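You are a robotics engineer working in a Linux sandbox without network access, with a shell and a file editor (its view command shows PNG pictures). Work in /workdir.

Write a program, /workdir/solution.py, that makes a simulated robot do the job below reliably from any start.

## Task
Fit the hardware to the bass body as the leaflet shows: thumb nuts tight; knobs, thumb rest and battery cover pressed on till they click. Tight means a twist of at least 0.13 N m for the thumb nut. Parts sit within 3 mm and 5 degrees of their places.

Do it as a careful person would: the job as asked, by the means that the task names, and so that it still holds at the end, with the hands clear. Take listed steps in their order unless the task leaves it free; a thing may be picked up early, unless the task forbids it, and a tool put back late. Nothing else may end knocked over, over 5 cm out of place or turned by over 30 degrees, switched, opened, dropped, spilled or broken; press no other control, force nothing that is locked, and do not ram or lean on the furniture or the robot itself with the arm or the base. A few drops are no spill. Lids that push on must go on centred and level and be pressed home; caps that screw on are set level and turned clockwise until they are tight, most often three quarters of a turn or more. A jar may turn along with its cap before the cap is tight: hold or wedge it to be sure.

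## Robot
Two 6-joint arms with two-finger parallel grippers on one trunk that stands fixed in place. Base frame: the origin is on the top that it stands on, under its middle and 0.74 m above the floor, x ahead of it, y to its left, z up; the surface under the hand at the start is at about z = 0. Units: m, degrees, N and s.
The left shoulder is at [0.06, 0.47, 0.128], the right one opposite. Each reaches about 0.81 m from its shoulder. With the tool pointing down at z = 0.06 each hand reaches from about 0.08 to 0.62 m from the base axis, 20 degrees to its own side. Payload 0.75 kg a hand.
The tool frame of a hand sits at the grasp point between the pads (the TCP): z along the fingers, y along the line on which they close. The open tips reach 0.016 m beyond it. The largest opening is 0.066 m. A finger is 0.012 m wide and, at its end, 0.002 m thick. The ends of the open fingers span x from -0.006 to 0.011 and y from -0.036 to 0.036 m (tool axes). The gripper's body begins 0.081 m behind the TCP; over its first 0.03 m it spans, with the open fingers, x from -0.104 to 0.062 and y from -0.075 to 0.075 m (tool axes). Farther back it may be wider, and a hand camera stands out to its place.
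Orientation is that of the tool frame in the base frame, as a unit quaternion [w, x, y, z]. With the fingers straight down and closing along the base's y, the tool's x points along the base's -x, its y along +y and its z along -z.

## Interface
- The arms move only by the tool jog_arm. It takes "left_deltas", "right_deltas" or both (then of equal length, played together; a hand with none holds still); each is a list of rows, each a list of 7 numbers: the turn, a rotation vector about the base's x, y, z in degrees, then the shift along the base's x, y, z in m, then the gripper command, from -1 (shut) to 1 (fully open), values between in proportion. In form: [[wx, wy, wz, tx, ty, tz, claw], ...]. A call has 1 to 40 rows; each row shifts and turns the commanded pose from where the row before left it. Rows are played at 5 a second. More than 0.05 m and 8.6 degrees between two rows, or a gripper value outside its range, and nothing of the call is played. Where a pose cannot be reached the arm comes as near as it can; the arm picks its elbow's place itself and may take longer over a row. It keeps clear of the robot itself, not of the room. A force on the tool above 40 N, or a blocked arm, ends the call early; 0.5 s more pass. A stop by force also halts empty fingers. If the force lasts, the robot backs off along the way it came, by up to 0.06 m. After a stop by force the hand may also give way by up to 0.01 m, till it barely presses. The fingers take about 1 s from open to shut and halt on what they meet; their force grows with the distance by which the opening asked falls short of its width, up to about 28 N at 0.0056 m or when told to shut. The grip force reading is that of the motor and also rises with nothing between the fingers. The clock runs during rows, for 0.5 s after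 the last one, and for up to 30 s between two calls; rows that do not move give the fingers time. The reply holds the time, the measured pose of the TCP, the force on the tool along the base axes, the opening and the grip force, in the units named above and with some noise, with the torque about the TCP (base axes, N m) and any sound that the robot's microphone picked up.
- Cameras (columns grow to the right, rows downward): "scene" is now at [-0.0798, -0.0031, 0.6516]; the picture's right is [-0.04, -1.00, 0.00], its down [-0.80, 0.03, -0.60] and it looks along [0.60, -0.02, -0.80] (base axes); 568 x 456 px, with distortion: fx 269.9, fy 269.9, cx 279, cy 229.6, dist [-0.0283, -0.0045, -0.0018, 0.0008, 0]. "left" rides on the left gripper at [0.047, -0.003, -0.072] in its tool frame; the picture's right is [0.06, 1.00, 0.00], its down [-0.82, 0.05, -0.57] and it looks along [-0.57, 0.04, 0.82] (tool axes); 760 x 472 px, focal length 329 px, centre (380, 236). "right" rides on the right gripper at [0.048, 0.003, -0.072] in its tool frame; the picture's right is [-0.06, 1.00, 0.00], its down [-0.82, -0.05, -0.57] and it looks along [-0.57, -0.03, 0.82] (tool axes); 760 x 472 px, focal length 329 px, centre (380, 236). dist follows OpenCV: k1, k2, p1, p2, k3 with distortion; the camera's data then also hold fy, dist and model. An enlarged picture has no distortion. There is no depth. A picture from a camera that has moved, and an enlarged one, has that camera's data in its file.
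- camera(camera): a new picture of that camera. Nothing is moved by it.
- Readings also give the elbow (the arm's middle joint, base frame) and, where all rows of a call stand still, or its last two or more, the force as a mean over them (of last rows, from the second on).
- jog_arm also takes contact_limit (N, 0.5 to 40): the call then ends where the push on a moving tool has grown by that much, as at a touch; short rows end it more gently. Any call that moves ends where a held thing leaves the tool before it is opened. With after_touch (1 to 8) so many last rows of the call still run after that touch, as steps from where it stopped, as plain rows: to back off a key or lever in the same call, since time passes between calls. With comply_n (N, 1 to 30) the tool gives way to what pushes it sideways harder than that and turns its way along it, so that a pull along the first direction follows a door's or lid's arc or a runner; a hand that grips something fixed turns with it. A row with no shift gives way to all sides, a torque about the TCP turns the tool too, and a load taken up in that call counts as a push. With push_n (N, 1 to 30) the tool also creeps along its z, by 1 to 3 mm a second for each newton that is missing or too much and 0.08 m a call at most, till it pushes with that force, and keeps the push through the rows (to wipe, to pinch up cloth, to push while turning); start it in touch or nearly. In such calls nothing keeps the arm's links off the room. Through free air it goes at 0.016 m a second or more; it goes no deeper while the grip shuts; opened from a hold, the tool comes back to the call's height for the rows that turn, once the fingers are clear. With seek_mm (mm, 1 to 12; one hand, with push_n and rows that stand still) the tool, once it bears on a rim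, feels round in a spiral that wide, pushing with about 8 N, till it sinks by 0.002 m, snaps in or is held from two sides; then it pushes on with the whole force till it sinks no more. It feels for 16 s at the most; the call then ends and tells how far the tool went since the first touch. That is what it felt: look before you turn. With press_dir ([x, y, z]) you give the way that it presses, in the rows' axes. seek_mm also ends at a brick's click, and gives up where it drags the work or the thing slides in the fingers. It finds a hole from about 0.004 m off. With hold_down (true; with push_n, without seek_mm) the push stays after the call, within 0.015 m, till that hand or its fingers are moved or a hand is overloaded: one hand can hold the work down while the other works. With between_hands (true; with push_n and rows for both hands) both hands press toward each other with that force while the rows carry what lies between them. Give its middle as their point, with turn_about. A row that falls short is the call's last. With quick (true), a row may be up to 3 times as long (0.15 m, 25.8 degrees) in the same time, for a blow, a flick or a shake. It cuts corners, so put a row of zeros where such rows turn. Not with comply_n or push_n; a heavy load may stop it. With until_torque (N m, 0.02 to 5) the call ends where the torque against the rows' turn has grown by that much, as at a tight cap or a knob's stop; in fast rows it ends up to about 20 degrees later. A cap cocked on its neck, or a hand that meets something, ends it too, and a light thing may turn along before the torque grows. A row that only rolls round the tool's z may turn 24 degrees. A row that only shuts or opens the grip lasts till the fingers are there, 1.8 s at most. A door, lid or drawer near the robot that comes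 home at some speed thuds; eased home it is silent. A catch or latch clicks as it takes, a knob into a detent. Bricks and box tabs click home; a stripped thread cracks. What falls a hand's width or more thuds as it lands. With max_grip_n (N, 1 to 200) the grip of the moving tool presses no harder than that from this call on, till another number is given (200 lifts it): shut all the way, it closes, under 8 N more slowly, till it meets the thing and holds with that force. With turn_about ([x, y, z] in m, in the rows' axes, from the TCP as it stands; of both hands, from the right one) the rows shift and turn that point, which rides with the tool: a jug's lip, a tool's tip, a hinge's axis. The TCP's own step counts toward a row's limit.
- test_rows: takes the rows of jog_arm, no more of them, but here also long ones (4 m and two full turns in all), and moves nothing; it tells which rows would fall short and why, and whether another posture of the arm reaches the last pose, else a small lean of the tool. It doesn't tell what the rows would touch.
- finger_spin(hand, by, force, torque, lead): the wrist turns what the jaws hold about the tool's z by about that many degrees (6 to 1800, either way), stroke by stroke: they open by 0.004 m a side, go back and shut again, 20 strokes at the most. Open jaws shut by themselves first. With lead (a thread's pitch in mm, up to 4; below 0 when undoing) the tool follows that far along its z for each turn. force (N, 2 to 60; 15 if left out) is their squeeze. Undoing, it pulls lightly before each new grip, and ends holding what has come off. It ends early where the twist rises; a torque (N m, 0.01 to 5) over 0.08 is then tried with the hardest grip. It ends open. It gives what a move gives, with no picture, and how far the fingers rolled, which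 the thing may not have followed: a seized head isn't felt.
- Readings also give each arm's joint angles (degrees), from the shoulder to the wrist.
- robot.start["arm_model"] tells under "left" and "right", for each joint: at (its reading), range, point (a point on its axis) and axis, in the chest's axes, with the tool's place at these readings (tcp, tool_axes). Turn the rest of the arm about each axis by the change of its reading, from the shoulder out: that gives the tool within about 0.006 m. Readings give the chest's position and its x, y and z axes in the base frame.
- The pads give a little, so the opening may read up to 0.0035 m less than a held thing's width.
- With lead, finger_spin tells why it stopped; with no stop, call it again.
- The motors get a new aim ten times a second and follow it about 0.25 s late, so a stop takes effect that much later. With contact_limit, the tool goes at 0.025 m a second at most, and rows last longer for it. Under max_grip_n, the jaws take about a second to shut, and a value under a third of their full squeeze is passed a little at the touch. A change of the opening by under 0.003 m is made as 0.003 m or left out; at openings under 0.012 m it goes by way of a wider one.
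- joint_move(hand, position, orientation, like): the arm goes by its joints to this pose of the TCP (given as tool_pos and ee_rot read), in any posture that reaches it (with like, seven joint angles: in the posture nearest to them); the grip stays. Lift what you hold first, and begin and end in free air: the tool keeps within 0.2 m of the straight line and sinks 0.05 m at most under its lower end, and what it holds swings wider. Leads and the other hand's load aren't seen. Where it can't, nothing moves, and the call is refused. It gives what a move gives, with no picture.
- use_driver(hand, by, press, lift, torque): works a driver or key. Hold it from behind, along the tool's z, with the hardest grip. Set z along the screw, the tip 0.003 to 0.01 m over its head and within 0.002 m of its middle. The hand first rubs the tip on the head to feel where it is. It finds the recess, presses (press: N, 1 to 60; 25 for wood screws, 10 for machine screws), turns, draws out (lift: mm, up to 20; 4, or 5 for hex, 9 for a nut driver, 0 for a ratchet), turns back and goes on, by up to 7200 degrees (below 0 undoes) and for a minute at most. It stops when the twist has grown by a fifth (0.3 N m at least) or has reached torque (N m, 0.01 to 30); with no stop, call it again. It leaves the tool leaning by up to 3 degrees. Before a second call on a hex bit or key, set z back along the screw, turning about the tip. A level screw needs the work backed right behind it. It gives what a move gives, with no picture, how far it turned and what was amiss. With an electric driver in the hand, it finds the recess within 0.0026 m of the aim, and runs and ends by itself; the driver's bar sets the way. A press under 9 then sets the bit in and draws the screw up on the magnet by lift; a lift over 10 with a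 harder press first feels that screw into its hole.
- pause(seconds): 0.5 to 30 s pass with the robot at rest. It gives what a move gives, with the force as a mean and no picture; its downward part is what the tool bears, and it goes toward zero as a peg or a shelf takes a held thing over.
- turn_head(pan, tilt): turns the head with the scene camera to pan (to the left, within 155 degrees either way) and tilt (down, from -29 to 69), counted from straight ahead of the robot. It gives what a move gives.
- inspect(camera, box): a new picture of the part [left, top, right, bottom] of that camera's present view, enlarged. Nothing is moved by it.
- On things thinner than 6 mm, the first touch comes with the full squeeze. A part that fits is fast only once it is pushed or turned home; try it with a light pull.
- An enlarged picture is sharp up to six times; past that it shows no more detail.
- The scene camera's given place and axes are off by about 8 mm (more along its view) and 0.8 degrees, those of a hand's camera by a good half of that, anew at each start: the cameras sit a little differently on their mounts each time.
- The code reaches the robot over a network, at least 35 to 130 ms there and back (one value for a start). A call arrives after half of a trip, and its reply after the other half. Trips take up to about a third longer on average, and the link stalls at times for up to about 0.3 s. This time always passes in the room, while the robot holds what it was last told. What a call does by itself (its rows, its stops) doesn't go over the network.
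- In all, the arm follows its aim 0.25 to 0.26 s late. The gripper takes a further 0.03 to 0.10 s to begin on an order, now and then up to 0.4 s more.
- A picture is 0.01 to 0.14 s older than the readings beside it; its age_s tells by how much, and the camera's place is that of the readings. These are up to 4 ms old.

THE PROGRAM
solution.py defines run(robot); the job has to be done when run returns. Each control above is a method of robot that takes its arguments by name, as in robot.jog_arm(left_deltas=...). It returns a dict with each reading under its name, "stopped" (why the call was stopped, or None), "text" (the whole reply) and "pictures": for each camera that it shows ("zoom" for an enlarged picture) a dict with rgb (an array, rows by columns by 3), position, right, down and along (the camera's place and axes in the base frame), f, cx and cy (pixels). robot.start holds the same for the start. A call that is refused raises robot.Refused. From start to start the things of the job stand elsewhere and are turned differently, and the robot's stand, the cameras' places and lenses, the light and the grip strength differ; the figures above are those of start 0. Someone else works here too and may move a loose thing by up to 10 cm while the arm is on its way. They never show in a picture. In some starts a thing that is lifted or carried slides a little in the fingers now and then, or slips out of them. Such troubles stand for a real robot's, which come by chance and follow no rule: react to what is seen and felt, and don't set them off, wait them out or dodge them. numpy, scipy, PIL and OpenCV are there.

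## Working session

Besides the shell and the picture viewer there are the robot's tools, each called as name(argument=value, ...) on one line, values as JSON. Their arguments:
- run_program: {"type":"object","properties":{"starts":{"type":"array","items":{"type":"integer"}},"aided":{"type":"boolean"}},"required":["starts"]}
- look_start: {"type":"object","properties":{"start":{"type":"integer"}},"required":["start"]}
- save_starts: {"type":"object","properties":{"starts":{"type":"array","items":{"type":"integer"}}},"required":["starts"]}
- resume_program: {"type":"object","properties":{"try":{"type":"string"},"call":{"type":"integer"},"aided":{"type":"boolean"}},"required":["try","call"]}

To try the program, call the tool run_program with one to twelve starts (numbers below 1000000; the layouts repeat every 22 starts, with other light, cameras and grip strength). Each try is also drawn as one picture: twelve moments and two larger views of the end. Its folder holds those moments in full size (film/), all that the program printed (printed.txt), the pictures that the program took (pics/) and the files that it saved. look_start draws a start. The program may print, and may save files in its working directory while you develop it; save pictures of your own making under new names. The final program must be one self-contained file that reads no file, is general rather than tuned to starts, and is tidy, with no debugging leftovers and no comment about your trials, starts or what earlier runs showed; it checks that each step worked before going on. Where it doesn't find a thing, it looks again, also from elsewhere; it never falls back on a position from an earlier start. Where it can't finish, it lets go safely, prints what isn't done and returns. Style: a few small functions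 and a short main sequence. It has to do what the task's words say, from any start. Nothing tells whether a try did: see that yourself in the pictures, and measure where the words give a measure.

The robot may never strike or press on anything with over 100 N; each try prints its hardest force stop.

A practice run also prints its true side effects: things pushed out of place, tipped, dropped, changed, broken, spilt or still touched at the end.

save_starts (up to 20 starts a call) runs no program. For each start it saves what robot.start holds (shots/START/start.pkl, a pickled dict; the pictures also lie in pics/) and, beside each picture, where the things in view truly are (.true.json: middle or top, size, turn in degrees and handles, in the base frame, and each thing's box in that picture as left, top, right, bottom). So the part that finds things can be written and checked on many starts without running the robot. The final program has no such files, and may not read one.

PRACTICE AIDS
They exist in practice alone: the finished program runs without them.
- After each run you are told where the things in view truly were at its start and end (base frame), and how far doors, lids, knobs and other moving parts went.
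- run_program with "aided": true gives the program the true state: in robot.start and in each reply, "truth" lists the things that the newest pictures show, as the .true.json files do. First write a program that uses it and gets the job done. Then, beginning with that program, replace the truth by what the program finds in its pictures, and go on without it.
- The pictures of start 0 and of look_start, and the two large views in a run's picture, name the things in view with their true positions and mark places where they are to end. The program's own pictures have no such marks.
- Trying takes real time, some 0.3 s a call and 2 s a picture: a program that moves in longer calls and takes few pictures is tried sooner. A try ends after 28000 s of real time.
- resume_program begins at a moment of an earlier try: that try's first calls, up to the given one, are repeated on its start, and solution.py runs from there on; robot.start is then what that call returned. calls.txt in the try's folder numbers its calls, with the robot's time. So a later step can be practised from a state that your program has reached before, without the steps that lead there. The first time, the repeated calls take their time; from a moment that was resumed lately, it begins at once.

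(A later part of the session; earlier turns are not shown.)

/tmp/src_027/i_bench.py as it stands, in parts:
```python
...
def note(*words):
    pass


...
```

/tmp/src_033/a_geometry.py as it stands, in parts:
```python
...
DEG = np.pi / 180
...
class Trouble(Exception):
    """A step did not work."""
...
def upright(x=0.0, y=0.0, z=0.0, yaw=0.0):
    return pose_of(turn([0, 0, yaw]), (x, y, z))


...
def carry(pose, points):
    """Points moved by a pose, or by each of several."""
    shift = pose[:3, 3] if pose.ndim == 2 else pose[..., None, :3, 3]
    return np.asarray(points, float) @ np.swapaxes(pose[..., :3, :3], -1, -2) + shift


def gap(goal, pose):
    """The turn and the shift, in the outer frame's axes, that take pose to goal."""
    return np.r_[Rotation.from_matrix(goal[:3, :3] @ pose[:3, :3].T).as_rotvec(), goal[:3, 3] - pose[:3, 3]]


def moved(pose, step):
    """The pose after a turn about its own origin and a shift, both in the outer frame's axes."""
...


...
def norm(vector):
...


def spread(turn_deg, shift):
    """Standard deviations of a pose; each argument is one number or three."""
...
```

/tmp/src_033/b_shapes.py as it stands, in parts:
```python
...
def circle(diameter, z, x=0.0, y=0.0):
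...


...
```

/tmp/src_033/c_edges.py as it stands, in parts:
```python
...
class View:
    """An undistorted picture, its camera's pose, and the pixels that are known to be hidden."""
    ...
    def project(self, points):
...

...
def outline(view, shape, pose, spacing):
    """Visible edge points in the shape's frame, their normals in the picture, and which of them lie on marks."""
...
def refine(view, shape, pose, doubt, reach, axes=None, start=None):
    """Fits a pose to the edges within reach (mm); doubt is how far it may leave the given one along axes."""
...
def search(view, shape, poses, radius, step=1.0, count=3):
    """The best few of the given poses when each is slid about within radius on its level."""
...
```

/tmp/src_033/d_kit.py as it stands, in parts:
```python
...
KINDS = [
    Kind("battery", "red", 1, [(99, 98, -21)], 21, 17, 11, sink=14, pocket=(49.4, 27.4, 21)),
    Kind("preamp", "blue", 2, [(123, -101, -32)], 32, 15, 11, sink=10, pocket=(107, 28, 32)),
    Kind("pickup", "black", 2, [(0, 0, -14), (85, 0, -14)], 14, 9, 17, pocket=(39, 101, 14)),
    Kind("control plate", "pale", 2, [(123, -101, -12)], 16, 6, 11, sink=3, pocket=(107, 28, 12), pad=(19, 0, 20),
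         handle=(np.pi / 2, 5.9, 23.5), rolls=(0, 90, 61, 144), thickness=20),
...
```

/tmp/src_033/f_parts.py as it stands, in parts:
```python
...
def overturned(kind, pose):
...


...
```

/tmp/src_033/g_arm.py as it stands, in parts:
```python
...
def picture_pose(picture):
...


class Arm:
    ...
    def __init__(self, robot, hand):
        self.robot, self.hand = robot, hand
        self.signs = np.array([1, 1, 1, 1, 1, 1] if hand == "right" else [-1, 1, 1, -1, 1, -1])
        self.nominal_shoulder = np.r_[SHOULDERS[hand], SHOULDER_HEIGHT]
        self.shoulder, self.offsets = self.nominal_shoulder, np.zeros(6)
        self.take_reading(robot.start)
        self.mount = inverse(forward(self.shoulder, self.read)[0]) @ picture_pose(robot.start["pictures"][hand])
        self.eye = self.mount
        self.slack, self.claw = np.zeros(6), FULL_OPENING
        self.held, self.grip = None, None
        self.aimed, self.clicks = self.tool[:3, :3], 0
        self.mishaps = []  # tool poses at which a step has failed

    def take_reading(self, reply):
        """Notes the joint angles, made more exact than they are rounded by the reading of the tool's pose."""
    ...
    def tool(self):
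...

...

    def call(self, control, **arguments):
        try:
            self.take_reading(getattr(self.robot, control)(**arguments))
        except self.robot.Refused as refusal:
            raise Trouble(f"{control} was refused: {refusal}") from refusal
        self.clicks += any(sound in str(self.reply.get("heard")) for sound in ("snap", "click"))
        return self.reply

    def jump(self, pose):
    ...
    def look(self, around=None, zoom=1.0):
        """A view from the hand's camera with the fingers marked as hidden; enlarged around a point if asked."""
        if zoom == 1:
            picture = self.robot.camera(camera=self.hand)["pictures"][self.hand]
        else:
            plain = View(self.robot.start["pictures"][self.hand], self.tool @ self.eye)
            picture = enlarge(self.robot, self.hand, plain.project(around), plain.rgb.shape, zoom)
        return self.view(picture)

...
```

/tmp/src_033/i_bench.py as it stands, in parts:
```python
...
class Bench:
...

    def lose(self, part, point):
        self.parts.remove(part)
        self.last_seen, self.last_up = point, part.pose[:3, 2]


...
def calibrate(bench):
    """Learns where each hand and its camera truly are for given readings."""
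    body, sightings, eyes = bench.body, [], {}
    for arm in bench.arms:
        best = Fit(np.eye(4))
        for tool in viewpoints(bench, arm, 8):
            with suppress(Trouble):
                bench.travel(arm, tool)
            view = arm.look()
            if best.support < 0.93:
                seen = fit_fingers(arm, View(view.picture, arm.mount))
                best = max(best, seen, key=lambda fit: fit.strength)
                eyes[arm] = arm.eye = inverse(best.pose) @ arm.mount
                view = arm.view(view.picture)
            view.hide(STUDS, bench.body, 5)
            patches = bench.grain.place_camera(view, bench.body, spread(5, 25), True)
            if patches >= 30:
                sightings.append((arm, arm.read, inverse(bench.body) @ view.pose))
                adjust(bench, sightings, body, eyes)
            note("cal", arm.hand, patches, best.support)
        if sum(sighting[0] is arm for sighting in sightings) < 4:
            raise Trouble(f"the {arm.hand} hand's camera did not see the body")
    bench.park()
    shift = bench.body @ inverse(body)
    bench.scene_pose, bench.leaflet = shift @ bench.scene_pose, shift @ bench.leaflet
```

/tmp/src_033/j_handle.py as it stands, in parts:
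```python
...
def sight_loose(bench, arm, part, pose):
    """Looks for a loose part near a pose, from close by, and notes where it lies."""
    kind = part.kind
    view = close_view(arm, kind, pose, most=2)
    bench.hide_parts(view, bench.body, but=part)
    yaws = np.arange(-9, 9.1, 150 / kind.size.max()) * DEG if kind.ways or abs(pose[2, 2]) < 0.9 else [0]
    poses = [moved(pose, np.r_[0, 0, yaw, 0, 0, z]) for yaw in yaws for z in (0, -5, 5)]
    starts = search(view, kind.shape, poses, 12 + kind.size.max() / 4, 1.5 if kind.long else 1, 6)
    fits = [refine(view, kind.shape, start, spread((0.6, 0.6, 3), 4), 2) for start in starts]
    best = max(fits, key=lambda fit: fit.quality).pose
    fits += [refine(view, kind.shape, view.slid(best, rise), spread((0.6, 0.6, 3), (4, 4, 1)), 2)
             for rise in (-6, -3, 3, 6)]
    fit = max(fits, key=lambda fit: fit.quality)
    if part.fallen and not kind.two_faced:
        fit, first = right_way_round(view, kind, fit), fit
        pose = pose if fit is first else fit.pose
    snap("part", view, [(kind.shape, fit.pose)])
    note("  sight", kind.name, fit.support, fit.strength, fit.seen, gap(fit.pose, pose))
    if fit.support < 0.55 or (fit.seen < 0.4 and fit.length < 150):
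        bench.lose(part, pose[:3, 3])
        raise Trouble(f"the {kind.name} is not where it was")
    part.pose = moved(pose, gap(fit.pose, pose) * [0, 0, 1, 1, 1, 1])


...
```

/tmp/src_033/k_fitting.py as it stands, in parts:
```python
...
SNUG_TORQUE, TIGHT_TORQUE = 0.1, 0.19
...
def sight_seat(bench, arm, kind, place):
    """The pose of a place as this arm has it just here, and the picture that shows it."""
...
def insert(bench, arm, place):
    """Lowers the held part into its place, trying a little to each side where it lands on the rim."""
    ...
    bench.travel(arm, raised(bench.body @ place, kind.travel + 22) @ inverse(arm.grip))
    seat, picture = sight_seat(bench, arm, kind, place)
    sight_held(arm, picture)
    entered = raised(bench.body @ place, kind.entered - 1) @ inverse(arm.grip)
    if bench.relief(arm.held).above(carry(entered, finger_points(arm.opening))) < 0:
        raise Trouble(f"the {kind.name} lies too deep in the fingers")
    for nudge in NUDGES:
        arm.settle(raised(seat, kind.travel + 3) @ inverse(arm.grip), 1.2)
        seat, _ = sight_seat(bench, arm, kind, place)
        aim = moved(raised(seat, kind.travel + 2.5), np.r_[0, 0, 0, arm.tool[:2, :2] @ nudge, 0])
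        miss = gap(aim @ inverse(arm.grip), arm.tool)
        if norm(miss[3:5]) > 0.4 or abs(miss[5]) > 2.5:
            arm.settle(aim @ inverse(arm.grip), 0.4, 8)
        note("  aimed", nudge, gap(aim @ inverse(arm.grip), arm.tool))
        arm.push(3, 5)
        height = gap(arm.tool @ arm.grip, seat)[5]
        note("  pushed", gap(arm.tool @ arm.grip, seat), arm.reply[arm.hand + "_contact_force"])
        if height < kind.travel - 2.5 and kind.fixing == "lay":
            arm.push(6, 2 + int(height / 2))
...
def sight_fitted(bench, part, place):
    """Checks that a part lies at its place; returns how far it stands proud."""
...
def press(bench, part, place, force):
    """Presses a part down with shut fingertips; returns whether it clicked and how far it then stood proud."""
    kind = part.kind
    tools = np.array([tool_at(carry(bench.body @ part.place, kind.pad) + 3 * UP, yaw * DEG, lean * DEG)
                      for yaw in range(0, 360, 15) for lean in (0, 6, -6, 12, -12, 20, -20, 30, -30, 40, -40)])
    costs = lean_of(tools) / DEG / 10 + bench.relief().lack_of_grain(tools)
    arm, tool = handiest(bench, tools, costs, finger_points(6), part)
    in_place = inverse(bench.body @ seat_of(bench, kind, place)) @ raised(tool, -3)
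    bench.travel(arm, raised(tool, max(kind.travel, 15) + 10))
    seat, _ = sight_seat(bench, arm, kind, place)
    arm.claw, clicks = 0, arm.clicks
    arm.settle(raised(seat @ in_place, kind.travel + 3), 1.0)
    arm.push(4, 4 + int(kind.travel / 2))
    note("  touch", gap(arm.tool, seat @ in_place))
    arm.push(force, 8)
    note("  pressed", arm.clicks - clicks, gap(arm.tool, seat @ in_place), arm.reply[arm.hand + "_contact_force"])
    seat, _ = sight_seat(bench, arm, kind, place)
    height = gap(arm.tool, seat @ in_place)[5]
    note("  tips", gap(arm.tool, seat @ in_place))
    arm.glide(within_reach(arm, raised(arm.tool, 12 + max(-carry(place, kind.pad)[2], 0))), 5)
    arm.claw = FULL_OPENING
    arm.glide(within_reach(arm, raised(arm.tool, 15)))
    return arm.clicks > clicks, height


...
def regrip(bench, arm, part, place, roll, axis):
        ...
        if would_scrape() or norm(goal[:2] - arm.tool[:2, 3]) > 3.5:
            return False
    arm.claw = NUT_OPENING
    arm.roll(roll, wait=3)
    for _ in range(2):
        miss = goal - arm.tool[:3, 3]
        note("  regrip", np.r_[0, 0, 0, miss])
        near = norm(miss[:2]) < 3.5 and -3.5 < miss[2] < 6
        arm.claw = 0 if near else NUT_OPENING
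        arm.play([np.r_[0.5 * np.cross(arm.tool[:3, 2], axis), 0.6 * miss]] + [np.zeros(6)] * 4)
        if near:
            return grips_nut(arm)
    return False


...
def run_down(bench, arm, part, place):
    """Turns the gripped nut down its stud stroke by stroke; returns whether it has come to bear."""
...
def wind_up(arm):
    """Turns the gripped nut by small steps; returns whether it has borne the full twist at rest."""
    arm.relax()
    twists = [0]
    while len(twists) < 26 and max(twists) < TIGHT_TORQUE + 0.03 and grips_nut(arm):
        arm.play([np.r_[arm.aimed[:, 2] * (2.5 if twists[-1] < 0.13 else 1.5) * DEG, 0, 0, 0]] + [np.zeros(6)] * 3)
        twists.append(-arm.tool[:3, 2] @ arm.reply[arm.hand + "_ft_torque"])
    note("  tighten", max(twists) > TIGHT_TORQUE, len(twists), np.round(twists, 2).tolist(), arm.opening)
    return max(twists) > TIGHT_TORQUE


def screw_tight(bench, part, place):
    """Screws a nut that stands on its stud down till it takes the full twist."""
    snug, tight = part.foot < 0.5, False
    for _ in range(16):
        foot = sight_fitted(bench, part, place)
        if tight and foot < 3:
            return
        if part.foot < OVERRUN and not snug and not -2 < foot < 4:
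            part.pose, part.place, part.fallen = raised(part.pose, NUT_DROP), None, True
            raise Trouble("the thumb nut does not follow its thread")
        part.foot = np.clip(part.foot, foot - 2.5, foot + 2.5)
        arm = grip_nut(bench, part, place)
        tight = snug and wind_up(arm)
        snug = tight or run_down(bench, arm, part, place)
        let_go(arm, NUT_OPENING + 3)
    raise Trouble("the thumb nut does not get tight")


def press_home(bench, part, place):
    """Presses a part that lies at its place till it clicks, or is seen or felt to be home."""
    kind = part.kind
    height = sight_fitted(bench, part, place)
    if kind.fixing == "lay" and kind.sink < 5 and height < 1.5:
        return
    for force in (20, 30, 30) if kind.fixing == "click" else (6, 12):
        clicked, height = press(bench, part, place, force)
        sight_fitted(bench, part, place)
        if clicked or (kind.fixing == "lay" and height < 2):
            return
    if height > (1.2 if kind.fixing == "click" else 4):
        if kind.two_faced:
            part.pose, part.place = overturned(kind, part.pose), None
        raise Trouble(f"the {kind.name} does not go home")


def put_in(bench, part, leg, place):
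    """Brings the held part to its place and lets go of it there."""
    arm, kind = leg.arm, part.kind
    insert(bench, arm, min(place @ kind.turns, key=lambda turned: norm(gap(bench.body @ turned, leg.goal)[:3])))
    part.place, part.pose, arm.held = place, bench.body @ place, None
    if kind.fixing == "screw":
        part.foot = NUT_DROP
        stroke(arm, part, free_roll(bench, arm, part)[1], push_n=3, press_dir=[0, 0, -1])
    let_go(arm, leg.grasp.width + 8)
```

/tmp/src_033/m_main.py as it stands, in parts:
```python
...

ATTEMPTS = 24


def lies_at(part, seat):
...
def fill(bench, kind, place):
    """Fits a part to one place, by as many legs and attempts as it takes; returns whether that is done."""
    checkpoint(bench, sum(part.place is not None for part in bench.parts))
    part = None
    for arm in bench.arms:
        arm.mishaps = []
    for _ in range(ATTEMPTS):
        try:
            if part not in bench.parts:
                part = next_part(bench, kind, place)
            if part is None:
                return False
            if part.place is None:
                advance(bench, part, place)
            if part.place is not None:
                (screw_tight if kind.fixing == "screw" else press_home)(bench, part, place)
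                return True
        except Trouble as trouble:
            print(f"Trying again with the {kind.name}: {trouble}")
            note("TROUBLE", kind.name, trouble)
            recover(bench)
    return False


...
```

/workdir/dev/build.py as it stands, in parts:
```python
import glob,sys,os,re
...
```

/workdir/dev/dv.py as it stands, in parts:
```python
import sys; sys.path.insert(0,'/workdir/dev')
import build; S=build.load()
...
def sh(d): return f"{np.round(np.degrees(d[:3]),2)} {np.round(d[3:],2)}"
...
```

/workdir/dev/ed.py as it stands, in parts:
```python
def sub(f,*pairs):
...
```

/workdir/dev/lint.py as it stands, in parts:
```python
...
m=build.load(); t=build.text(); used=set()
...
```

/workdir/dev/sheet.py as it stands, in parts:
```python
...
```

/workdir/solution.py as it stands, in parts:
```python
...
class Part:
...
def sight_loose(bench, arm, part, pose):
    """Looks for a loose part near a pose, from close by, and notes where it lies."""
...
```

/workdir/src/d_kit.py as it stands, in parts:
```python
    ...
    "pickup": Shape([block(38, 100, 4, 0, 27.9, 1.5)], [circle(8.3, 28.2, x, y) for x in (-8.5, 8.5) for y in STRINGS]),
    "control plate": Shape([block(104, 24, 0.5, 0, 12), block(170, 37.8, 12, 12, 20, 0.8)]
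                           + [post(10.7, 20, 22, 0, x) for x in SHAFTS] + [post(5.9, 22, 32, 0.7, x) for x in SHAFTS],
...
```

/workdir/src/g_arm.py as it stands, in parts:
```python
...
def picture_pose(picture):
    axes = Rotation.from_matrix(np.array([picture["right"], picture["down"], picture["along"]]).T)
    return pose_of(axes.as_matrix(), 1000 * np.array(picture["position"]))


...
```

```bash
cd /workdir && cat > /tmp/cp.py <<'E'
import sys; sys.path.insert(0,'/workdir/dev')
from dv import *
import json,glob,os
def load(f):
    p=json.load(open(f[:-3]+'json')); p['rgb']=cv2.imread(f)[:,:,::-1].copy(); return p
K={k.name:k for k in KINDS}; kind=K['control plate']
n=lambda f:int(os.path.basename(f).split('_')[0])
T={54:(240,-431,99),69:(81,-177,32),67:(118,-276,102),57:(292,-314,-86)}
ims=[]
for s,(x,y,yaw) in T.items():
    cnt=0
    for f in sorted(glob.glob(f'runs/033_start{s}/pics/*_right.png'),key=n):
        if not 170<n(f)<300: continue
        p=load(f); pose=upright(x,y,0,yaw*DEG)
        if norm(np.array(p['position'][:2])*1000-[x,y])>110 or cnt>=2: continue
        cnt+=1
        view=View(p,picture_pose(p))
        print(s,f)
        yaws=np.arange(-9,9.1,150/kind.size.max())*DEG
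        poses=[moved(pose,np.r_[0,0,a,0,0,z]) for a in yaws for z in (0,-5,5)]
        starts=search(view,kind.shape,poses,12+kind.size.max()/4,1.5,6)
        fits=[refine(view,kind.shape,st,spread((2,2,3),4),2) for st in starts]
        for q in fits: print('   %.2f %.2f seen %.2f len %.0f face %.0f'%(q.support,q.strength,q.seen,q.length,q.face),sh(gap(q.pose,pose)))
        im=p['rgb'].copy()
        pts,_,_=outline(view,kind.shape,max(fits,key=lambda q:q.quality).pose,4)
        for u in view.project(carry(max(fits,key=lambda q:q.quality).pose,pts)): cv2.circle(im,tuple(int(v) for v in u),1,(0,255,0),-1)
        cv2.putText(im,f[9:],(5,20),0,0.6,(0,255,0),1); ims.append(im[:,:,::-1])
while len(ims)%2: ims.append(ims[0]*0)
cv2.imwrite('/tmp/m.png',np.vstack([np.hstack(ims[i:i+2]) for i in range(0,len(ims),2)]))
E
python3 /tmp/cp.py
```

```text
54 runs/033_start54/pics/255_right.png
   0.78 0.23 seen 0.73 len 501 face 3 [-2.44  2.52 -1.32] [ -5.28 -11.85  -7.9 ]
   0.78 0.23 seen 0.73 len 501 face 3 [-2.44  2.51 -1.33] [ -5.28 -11.85  -7.9 ]
   0.51 0.13 seen 0.96 len 611 face -12 [-2.2   1.45 -1.31] [  0.15 -49.23  -6.22]
   0.78 0.23 seen 0.73 len 501 face 3 [-2.45  2.52 -1.32] [ -5.29 -11.86  -7.9 ]
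   0.51 0.13 seen 0.96 len 614 face -13 [-2.23  1.43 -1.29] [  0.16 -49.25  -6.22]
   0.48 0.13 seen 0.91 len 593 face -12 [-2.67 -1.01 -1.15] [  0.34 -45.09  -5.49]
54 runs/033_start54/pics/262_right.png
   0.72 0.18 seen 1.00 len 635 face 4 [-3.03  1.47 -1.1 ] [ -3.43 -15.93  -5.95]
   0.72 0.18 seen 1.00 len 635 face 4 [-3.03  1.47 -1.11] [ -3.43 -15.93  -5.95]
   0.46 0.11 seen 1.00 len 628 face -22 [-2.83 -0.73 -1.  ] [ -1.77 -22.44  -4.33]
   0.72 0.18 seen 1.00 len 618 face 4 [-3.02  1.48 -1.11] [ -3.43 -15.92  -5.91]
   0.72 0.18 seen 1.00 len 632 face 4 [-3.03  1.48 -1.11] [ -3.43 -15.93  -5.95]
   0.55 0.15 seen 0.74 len 520 face -3 [-3.59  0.67 -1.12] [-8.01 18.57 -7.06]
69 runs/033_start69/pics/240_right.png
   0.74 0.23 seen 0.90 len 601 face -1 [-2.3   1.1  -1.58] [  5.55 -18.38  -1.76]
   0.74 0.23 seen 0.90 len 601 face -1 [-2.31  1.09 -1.58] [  5.55 -18.38  -1.77]
   0.74 0.23 seen 0.90 len 599 face -0 [-2.31  1.11 -1.59] [  5.55 -18.38  -1.76]
   0.74 0.23 seen 0.90 len 583 face 0 [-2.29  1.18 -1.59] [  5.49 -18.38  -1.65]
   0.74 0.23 seen 0.90 len 583 face -0 [-2.27  1.17 -1.59] [  5.49 -18.37  -1.66]
   0.74 0.23 seen 0.90 len 601 face -1 [-2.3   1.1  -1.57] [  5.56 -18.37  -1.77]
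69 runs/033_start69/pics/248_right.png
   0.66 0.19 seen 0.65 len 431 face 1 [-2.25  1.69 -1.99] [  3.4  -16.2    2.03]
   0.76 0.23 seen 0.66 len 443 face 1 [-2.05  2.45 -1.95] [  3.57 -15.94   2.3 ]
   0.76 0.23 seen 0.66 len 443 face 1 [-2.04  2.46 -1.96] [  3.56 -15.94   2.3 ]
   0.75 0.23 seen 0.66 len 458 face 1 [-2.05  2.37 -1.94] [  3.61 -15.95   2.19]
   0.71 0.20 seen 0.68 len 473 face 2 [-2.27  1.51 -1.59] [  4.77 -15.91   0.62]
   0.41 0.12 seen 0.88 len 600 face -12 [-2.54  0.68 -2.06] [35.32  1.91  0.65]
67 runs/033_start67/pics/280_right.png
   0.77 0.21 seen 0.66 len 479 face 1 [-1.46  2.65 -2.6 ] [ -2.98 -15.79  -5.65]
   0.77 0.21 seen 0.66 len 479 face 1 [-1.47  2.66 -2.6 ] [ -2.98 -15.79  -5.65]
   0.77 0.21 seen 0.66 len 479 face 1 [-1.47  2.67 -2.6 ] [ -2.98 -15.79  -5.65]
   0.43 0.10 seen 0.75 len 537 face -6 [-0.41 -0.24 -2.57] [-4.36 -2.09 -5.44]
   0.46 0.11 seen 0.86 len 566 face 0 [-1.15  0.12 -2.57] [-7.8  17.76 -6.14]
   0.56 0.13 seen 0.60 len 434 face -6 [-1.36 -0.23 -2.63] [ -1.41 -20.18  -5.39]
67 runs/033_start67/pics/293_right.png
   0.17 0.03 seen 0.80 len 543 face -3 [-0.26  0.15  0.23] [-43.54 -18.09   3.4 ]
   0.19 0.02 seen 0.63 len 444 face -4 [ 0.16 -0.2  -4.02] [-38.21 -38.     0.41]
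   0.17 0.03 seen 0.79 len 542 face -1 [-0.35  0.39 -4.17] [-51.21 -17.4   -1.04]
   0.23 0.10 seen 1.00 len 662 face -22 [ 0.12  0.13 -8.36] [-26.69  44.05   1.43]
   0.15 0.03 seen 1.00 len 667 face -18 [ 0.34 -0.24 -9.55] [33.15 41.29  6.71]
   0.17 0.02 seen 0.78 len 543 face -4 [ 0.12  0.09 -0.06] [-45.78 -23.3   -3.22]
57 runs/033_start57/pics/207_right.png
   0.54 0.11 seen 0.73 len 508 face -1 [ 3.15  1.49 -1.43] [-3.59  7.97 -6.36]
   0.30 0.05 seen 0.68 len 458 face -1 [-0.15 -0.41 -0.17] [-0.1   0.77  4.34]
   0.54 0.11 seen 0.72 len 489 face -1 [ 2.09  1.15 -1.18] [-2.97  5.88 -3.35]
   0.36 0.07 seen 0.70 len 461 face -1 [ 1.14  0.77 -0.41] [-2.3   2.53  0.9 ]
   0.54 0.11 seen 0.73 len 508 face -1 [ 3.13  1.54 -1.42] [-3.61  7.97 -6.33]
   0.51 0.10 seen 0.72 len 485 face -1 [ 2.56  0.23 -1.48] [-2.53  5.59 -3.3 ]
57 runs/033_start57/pics/216_right.png
   0.53 0.12 seen 1.00 len 646 face -5 [ 0.21  1.51 -0.25] [-6.65 10.55 -4.55]
   0.53 0.12 seen 1.00 len 646 face -4 [ 0.21  1.46 -0.24] [-6.64 10.55 -4.55]
   0.47 0.09 seen 1.00 len 636 face -13 [ 0.55  0.22 -0.33] [-6.99 17.16 -5.15]
   0.56 0.12 seen 1.00 len 640 face 0 [ 2.94  0.85 -0.66] [-5.99 11.41 -2.29]
   0.55 0.12 seen 1.00 len 640 face 1 [ 2.95  0.62 -0.51] [-5.88 11.43 -2.2 ]
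   0.55 0.12 seen 1.00 len 633 face -10 [ 3.53  1.39 -0.91] [-6.69 12.77 -4.19]
```

View /tmp/m.png

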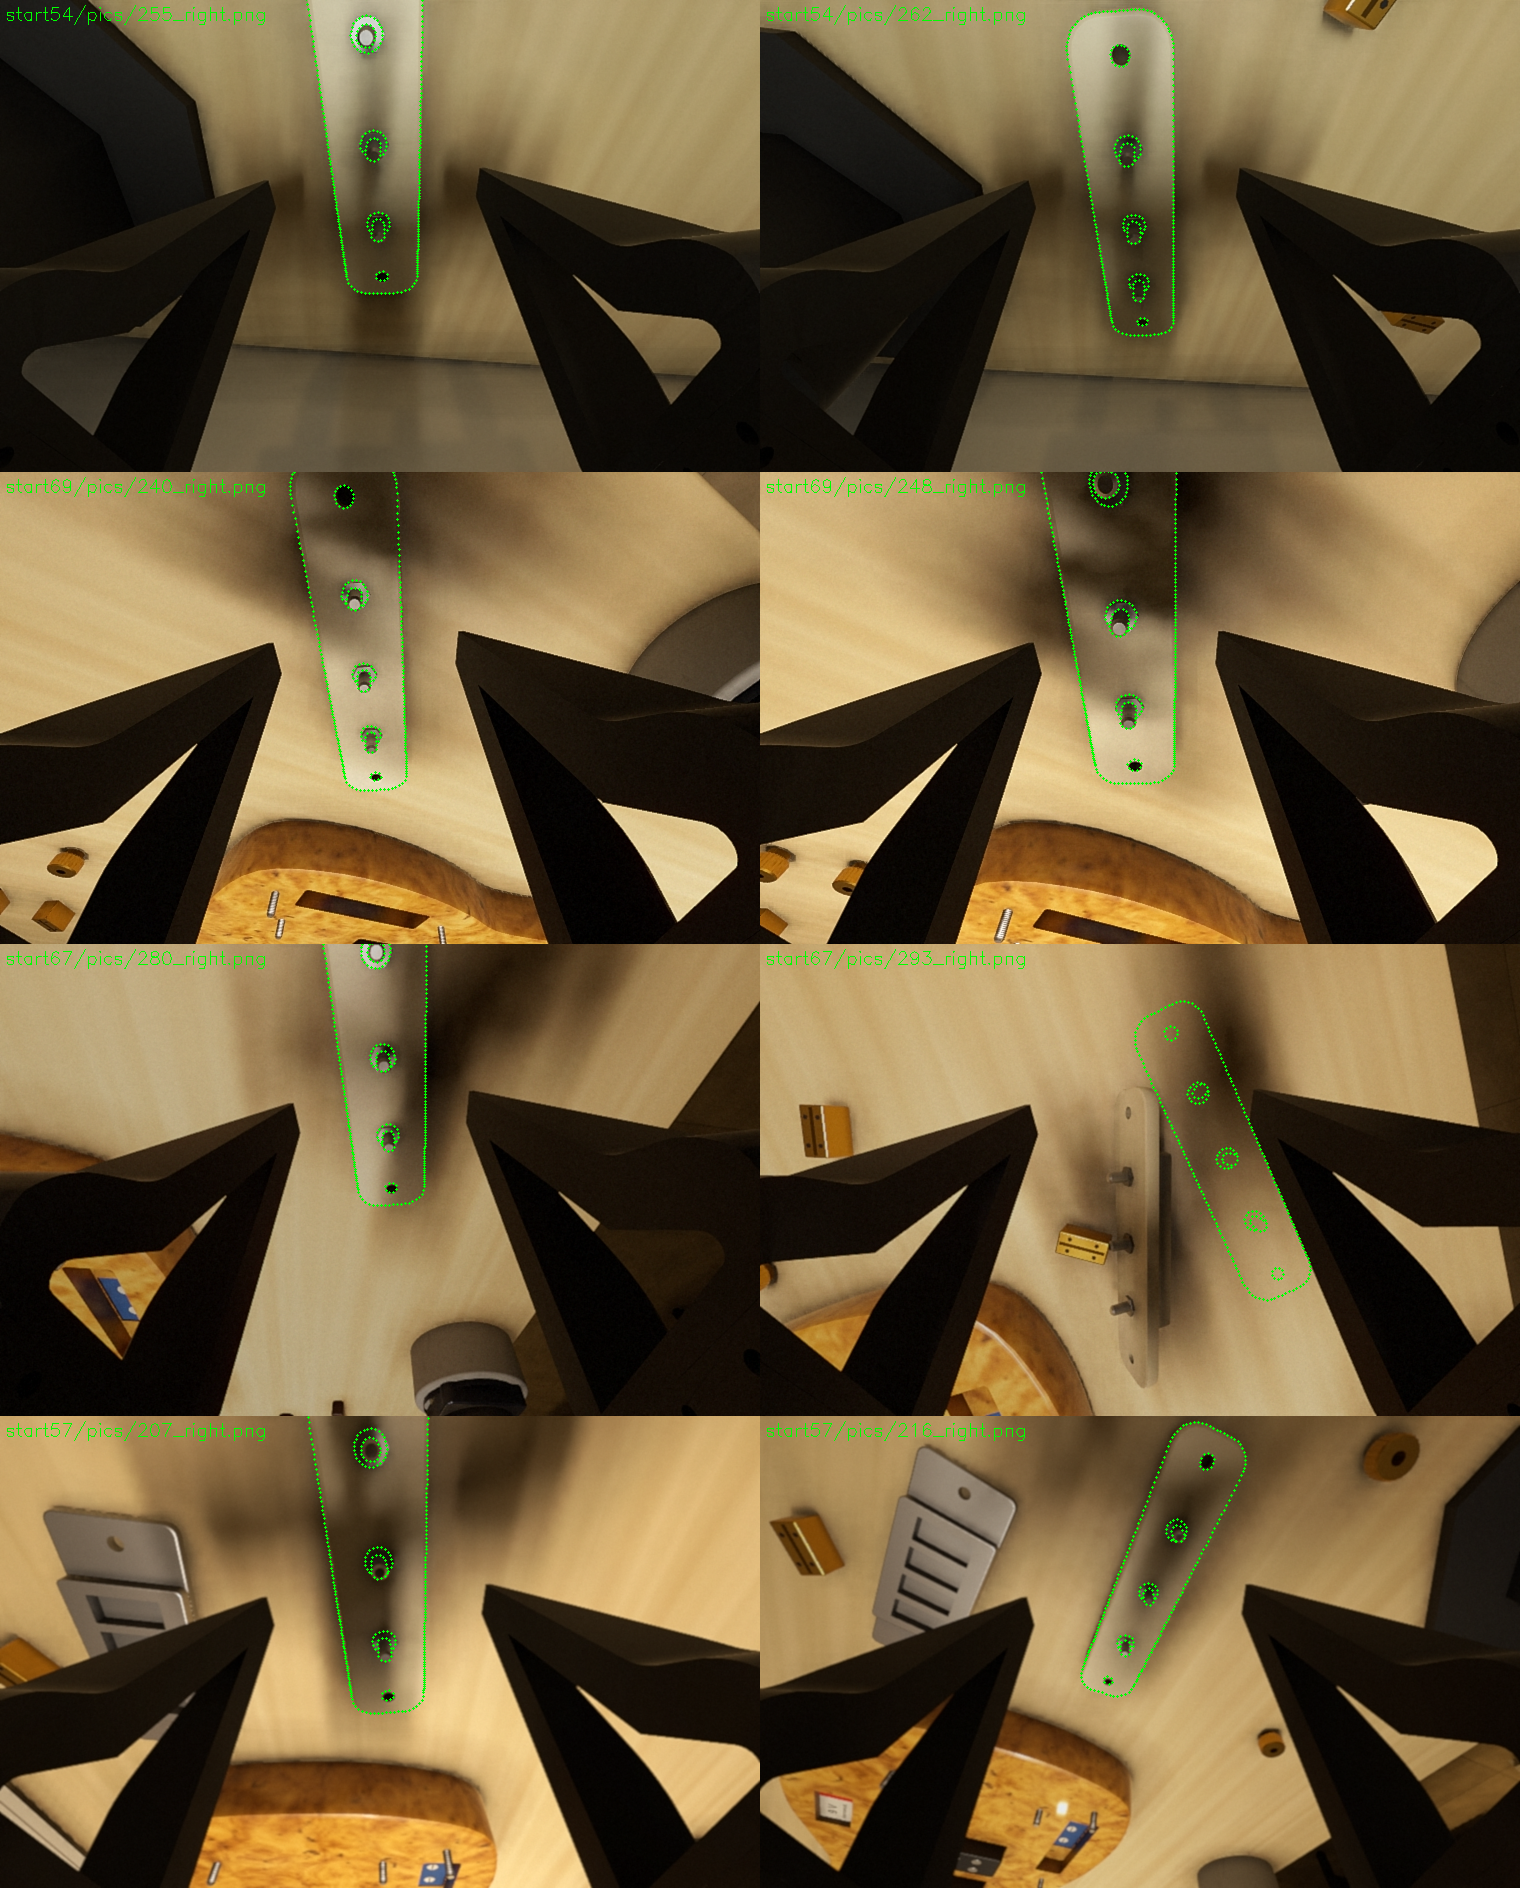

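```bash
cd /workdir/dev && python3 - <<'E'
from ed import *
sub('g_arm.py',
'self.aimed, self.clicks = self.tool[:3, :3], 0','self.aimed, self.clicked = self.tool[:3, :3], False',
'''    def call(self, control, **arguments):
        try:
            self.take_reading(getattr(self.robot, control)(**arguments))
        except self.robot.Refused as refusal:
            raise Trouble(f"{control} was refused: {refusal}") from refusal
        self.clicks += any(sound in str(self.reply.get("heard")) for sound in ("snap", "click"))
        return self.reply
''','''    def listen(self, reply):
        self.clicked |= any(sound in str(reply.get("heard")) for sound in ("snap", "click"))
        return reply

    def call(self, control, **arguments):
        try:
            self.take_reading(getattr(self.robot, control)(**arguments))
        except self.robot.Refused as refusal:
            raise Trouble(f"{control} was refused: {refusal}") from refusal
        return self.listen(self.reply)
''',
'picture = self.robot.camera(camera=self.hand)["pictures"][self.hand]','picture = self.listen(self.robot.camera(camera=self.hand))["pictures"][self.hand]')
sub('i_bench.py','''    def lose(self, part, point):
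''','''    def heard_click(self):
        return any(arm.clicked for arm in self.arms)

    def forget_clicks(self):
        for arm in self.arms:
            arm.clicked = False

    def lose(self, part, point):
''')
sub('k_fitting.py',
'returns whether it clicked and how far it then stood proud.','returns how far it then stood proud.',
'    arm.claw, clicks = 0, arm.clicks\n','    arm.claw = 0\n',
'note("  pressed", arm.clicks - clicks,','note("  pressed", arm.clicked,',
'''    seat, _ = sight_seat(bench, arm, kind, place)
    height = gap(arm.tool, seat @ in_place)[5]
''','''    with suppress(Trouble):
        seat, _ = sight_seat(bench, arm, kind, place)
    height = gap(arm.tool, seat @ in_place)[5]
''',
'    return arm.clicks > clicks, height\n','    return height\n',
'returns whether it has borne the full twist at rest.','returns the largest twist that it has borne at rest.',
'    return max(twists) > TIGHT_TORQUE\n','    return max(twists)\n',
'''    snug, tight = part.foot < 0.5, False
''','''    snug, borne = part.foot < 0.5, 0
''',
'''        if tight and foot < 3:
            return
''','''        if borne > TIGHT_TORQUE and foot < 3:
            print(f"The thumb nut is tight at {borne:.2f} N m.")
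            return
''',
'''        tight = snug and wind_up(arm)
        snug = tight or run_down(bench, arm, part, place)
''','''        borne = wind_up(arm) if snug else 0
        snug = borne > TIGHT_TORQUE or run_down(bench, arm, part, place)
''',
'''    arm, kind = leg.arm, part.kind
    insert(''','''    arm, kind = leg.arm, part.kind
    bench.forget_clicks()
    insert(''')
s=open('../src/k_fitting.py').read()
a=s.index('def press_home'); b=s.index('def put_in')
s=s[:a]+'''def lay_home(bench, part, place):
    """Presses a part that lies at its place lightly down, unless it is seen to be home."""
    if sight_fitted(bench, part, place) < 1.5 and part.kind.sink < 5:
        return
    for force, limit in ((6, 2), (12, 4)):
        height = press(bench, part, place, force)
        sight_fitted(bench, part, place)
        if height < limit:
            return
    raise Trouble(f"the {part.kind.name} does not go home")


def click_home(bench, part, place):
    """Presses a part that lies at its place till it has clicked; one that may be upside down has to be heard."""
    kind, forces = part.kind, [20, 30, 30]
    height = sight_fitted(bench, part, place)
    while forces and not bench.heard_click():
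        height = press(bench, part, place, forces.pop(0))
        sight_fitted(bench, part, place)
    if bench.heard_click():
        print(f"The {kind.name} has clicked.")
    elif kind.two_faced:
        part.pose, part.place = overturned(kind, part.pose), None
        raise Trouble(f"the {kind.name} does not click this way up")
    elif height > 1.2:
        raise Trouble(f"the {kind.name} does not go home")
    else:
        print(f"The {kind.name} is pressed right down, but no click was heard.")


'''+s[b:]
open('../src/k_fitting.py','w').write(s)
sub('m_main.py','ATTEMPTS = 24\n','ATTEMPTS = 24\nFIXINGS = {"lay": lay_home, "screw": screw_tight, "click": click_home}\n',
'(screw_tight if kind.fixing == "screw" else press_home)(bench, part, place)','FIXINGS[kind.fixing](bench, part, place)',
'''    part = None
    for arm in bench.arms:
''','''    part = None
    bench.forget_clicks()
    for arm in bench.arms:
''')
sub('j_handle.py','''    starts = search(view, kind.shape, poses, 12 + kind.size.max() / 4, 1.5 if kind.long else 1, 6)
''','''    starts = search(view, kind.shape, poses, 12 + kind.size.max() / 4, 1.5 if kind.long else 1, 6)
    starts += search(view, kind.shape, poses, 8, 1, 2)
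''','''    if fit.support < 0.55 or (fit.seen < 0.4 and fit.length < 150):
''','''    faint = kind.colour == "pale" and norm(gap(fit.pose, pose)[3:]) < 6
    if fit.support < (0.48 if faint else 0.55) or (fit.seen < 0.4 and fit.length < 150):
''')
E
cd /workdir && python3 dev/lint.py; diff -r /tmp/src_033 src | grep -c '^[<>]'; grep -n "def overturned" -B3 -A25 src/f_parts.py; grep -h "sight .* plate" runs/02[5-9]_start*/log.txt runs/03[0-2]_start*/log.txt | awk '$6<0.66' | head -40
```

```text
unused: ['misses', 'crease', 'shortfall', 'misses', 'would_scrape']
long: []
86
138-    return pose @ pivot @ pose_of(turn(rotation)) @ inverse(pivot)
139-
140-
141:def overturned(kind, pose):
142-    return about_middle(kind, pose, (np.pi, 0, 0))
143-
144-
145-def squared(kind, pose):
146-    """The pose turned exactly into the way of resting that it is nearest to."""
147-    up, ups = pose[2, :3], (kind.rests[:, None] @ kind.turns)[..., 2, :3].reshape(-1, 3)
148-    nearest = ups[np.argmax(ups @ up)]
149-    axis = np.cross(nearest, up)
150-    return about_middle(kind, pose, axis * np.arcsin(norm(axis)) / (norm(axis) + 1e-9))
151-
152-
153-def right_way_round(view, kind, fit):
154-    """The given fit, or a clearly better one with the part turned end for end or upside down."""
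155-    axes = np.eye(3)[:3 if kind.ways == 1 else 1]
156-    others = [refine(view, kind.shape, about_middle(kind, fit.pose, np.pi * axis), spread(1, 4), 3.5) for axis in axes]
157-    best = max(others, key=likelihood)
158-    return best if likelihood(best) > likelihood(fit) + 3 else fit
159-
160-
161-def find_leaning(view, kind, point):
162-    """The best fit of a part that leans anyhow at a point."""
163-    rests = []
164-    for tilt in np.arange(10, 180, 20) * DEG:
165-        count = int(np.ceil(18 * np.sin(tilt) / kind.ways)) if kind.ways else 1
166-        rests += [kind.resting(turn([0, tilt, 0]) @ turn([0, 0, 2 * np.pi * i / count / max(kind.ways, 1)]))
206 441s   sight control plate 0.59 0.13 0.72 [-0.2  -0.04 -0.18] [ 0.14 -0.44  1.08]
212 449s   sight bridge plate 0.29 0.10 0.69 [-0.06 -0.12 -3.82] [ 6.34 41.73  0.82]
594 1350s   sight bridge plate 0.58 0.21 0.93 [-0.22  0.62 -0.16] [ 0.42  0.29 -2.84]
640 1478s   sight bridge plate 0.61 0.21 0.88 [-0.7   0.38 -0.13] [-0.46 -0.23  0.92]
742 1768s   sight bridge plate 0.62 0.26 0.92 [-0.45  0.91  0.24] [-0.44  1.52 -2.4 ]
761 1823s   sight bridge plate 0.62 0.15 0.92 [-0.72  1.16  0.03] [ 0.14  0.37 -1.9 ]
781 1878s   sight bridge plate 0.57 0.20 0.97 [-0.8   0.96  0.51] [ 0.18  0.93 -1.81]
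127 291s   sight control plate 0.64 0.15 0.71 [-0.09 -0.11 -0.31] [ 0.49 -0.42  0.18]
47 117s   sight control plate 0.49 0.15 1.00 [ 0.01  0.1  -2.86] [54.58  2.83 -0.7 ]
```

```bash
cd /workdir && python3 dev/build.py && cp solution.py /tmp/solution_035.py && cp -r src /tmp/src_035 && python3 - <<'E'
import sys,glob,pickle,time; sys.path.insert(0,'/workdir/dev')
import importlib.util,numpy as np,cv2,types
s=importlib.util.spec_from_file_location('sol','/workdir/solution.py'); m=importlib.util.module_from_spec(s); sys.modules['sol']=m; s.loader.exec_module(m)
K={k.name:k for k in m.KINDS}; rng=np.random.default_rng(0); worst=[]
for f in sorted(glob.glob('runs/032_start5[589]/view_*_part.pkl')):
    rgb,pic,pose,hid,(names,poses)=pickle.load(open(f,'rb')); pic['rgb']=cv2.imdecode(rgb,1); v=m.View(pic,pose); v.hidden=cv2.imdecode(hid,0)
    m.close_view=lambda *a,**k:v
    b=types.SimpleNamespace(hide_parts=lambda *a,**k:None,body=None,lose=lambda *a:None)
    p=m.Part(K[names[0]],poses[0]); prior=m.moved(poses[0],np.r_[0,0,0,rng.normal(0,2,2),0])
    try: m.sight_loose(b,None,p,prior); worst.append((round(float(np.linalg.norm(m.gap(p.pose,poses[0])[3:])),2),names[0]))
    except m.Trouble as t: print(f,t)
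print(len(worst),sorted(worst)[-6:])
E
```

```text
2411 lines; longest 120
runs/032_start58/view_0087_part.pkl the preamp is not where it was
81 [(0.56, 'thumb nut'), (0.57, 'thumb nut'), (0.62, 'thumb nut'), (0.85, 'thumb nut'), (0.94, 'thumb nut'), (1.78, 'knob')]
```

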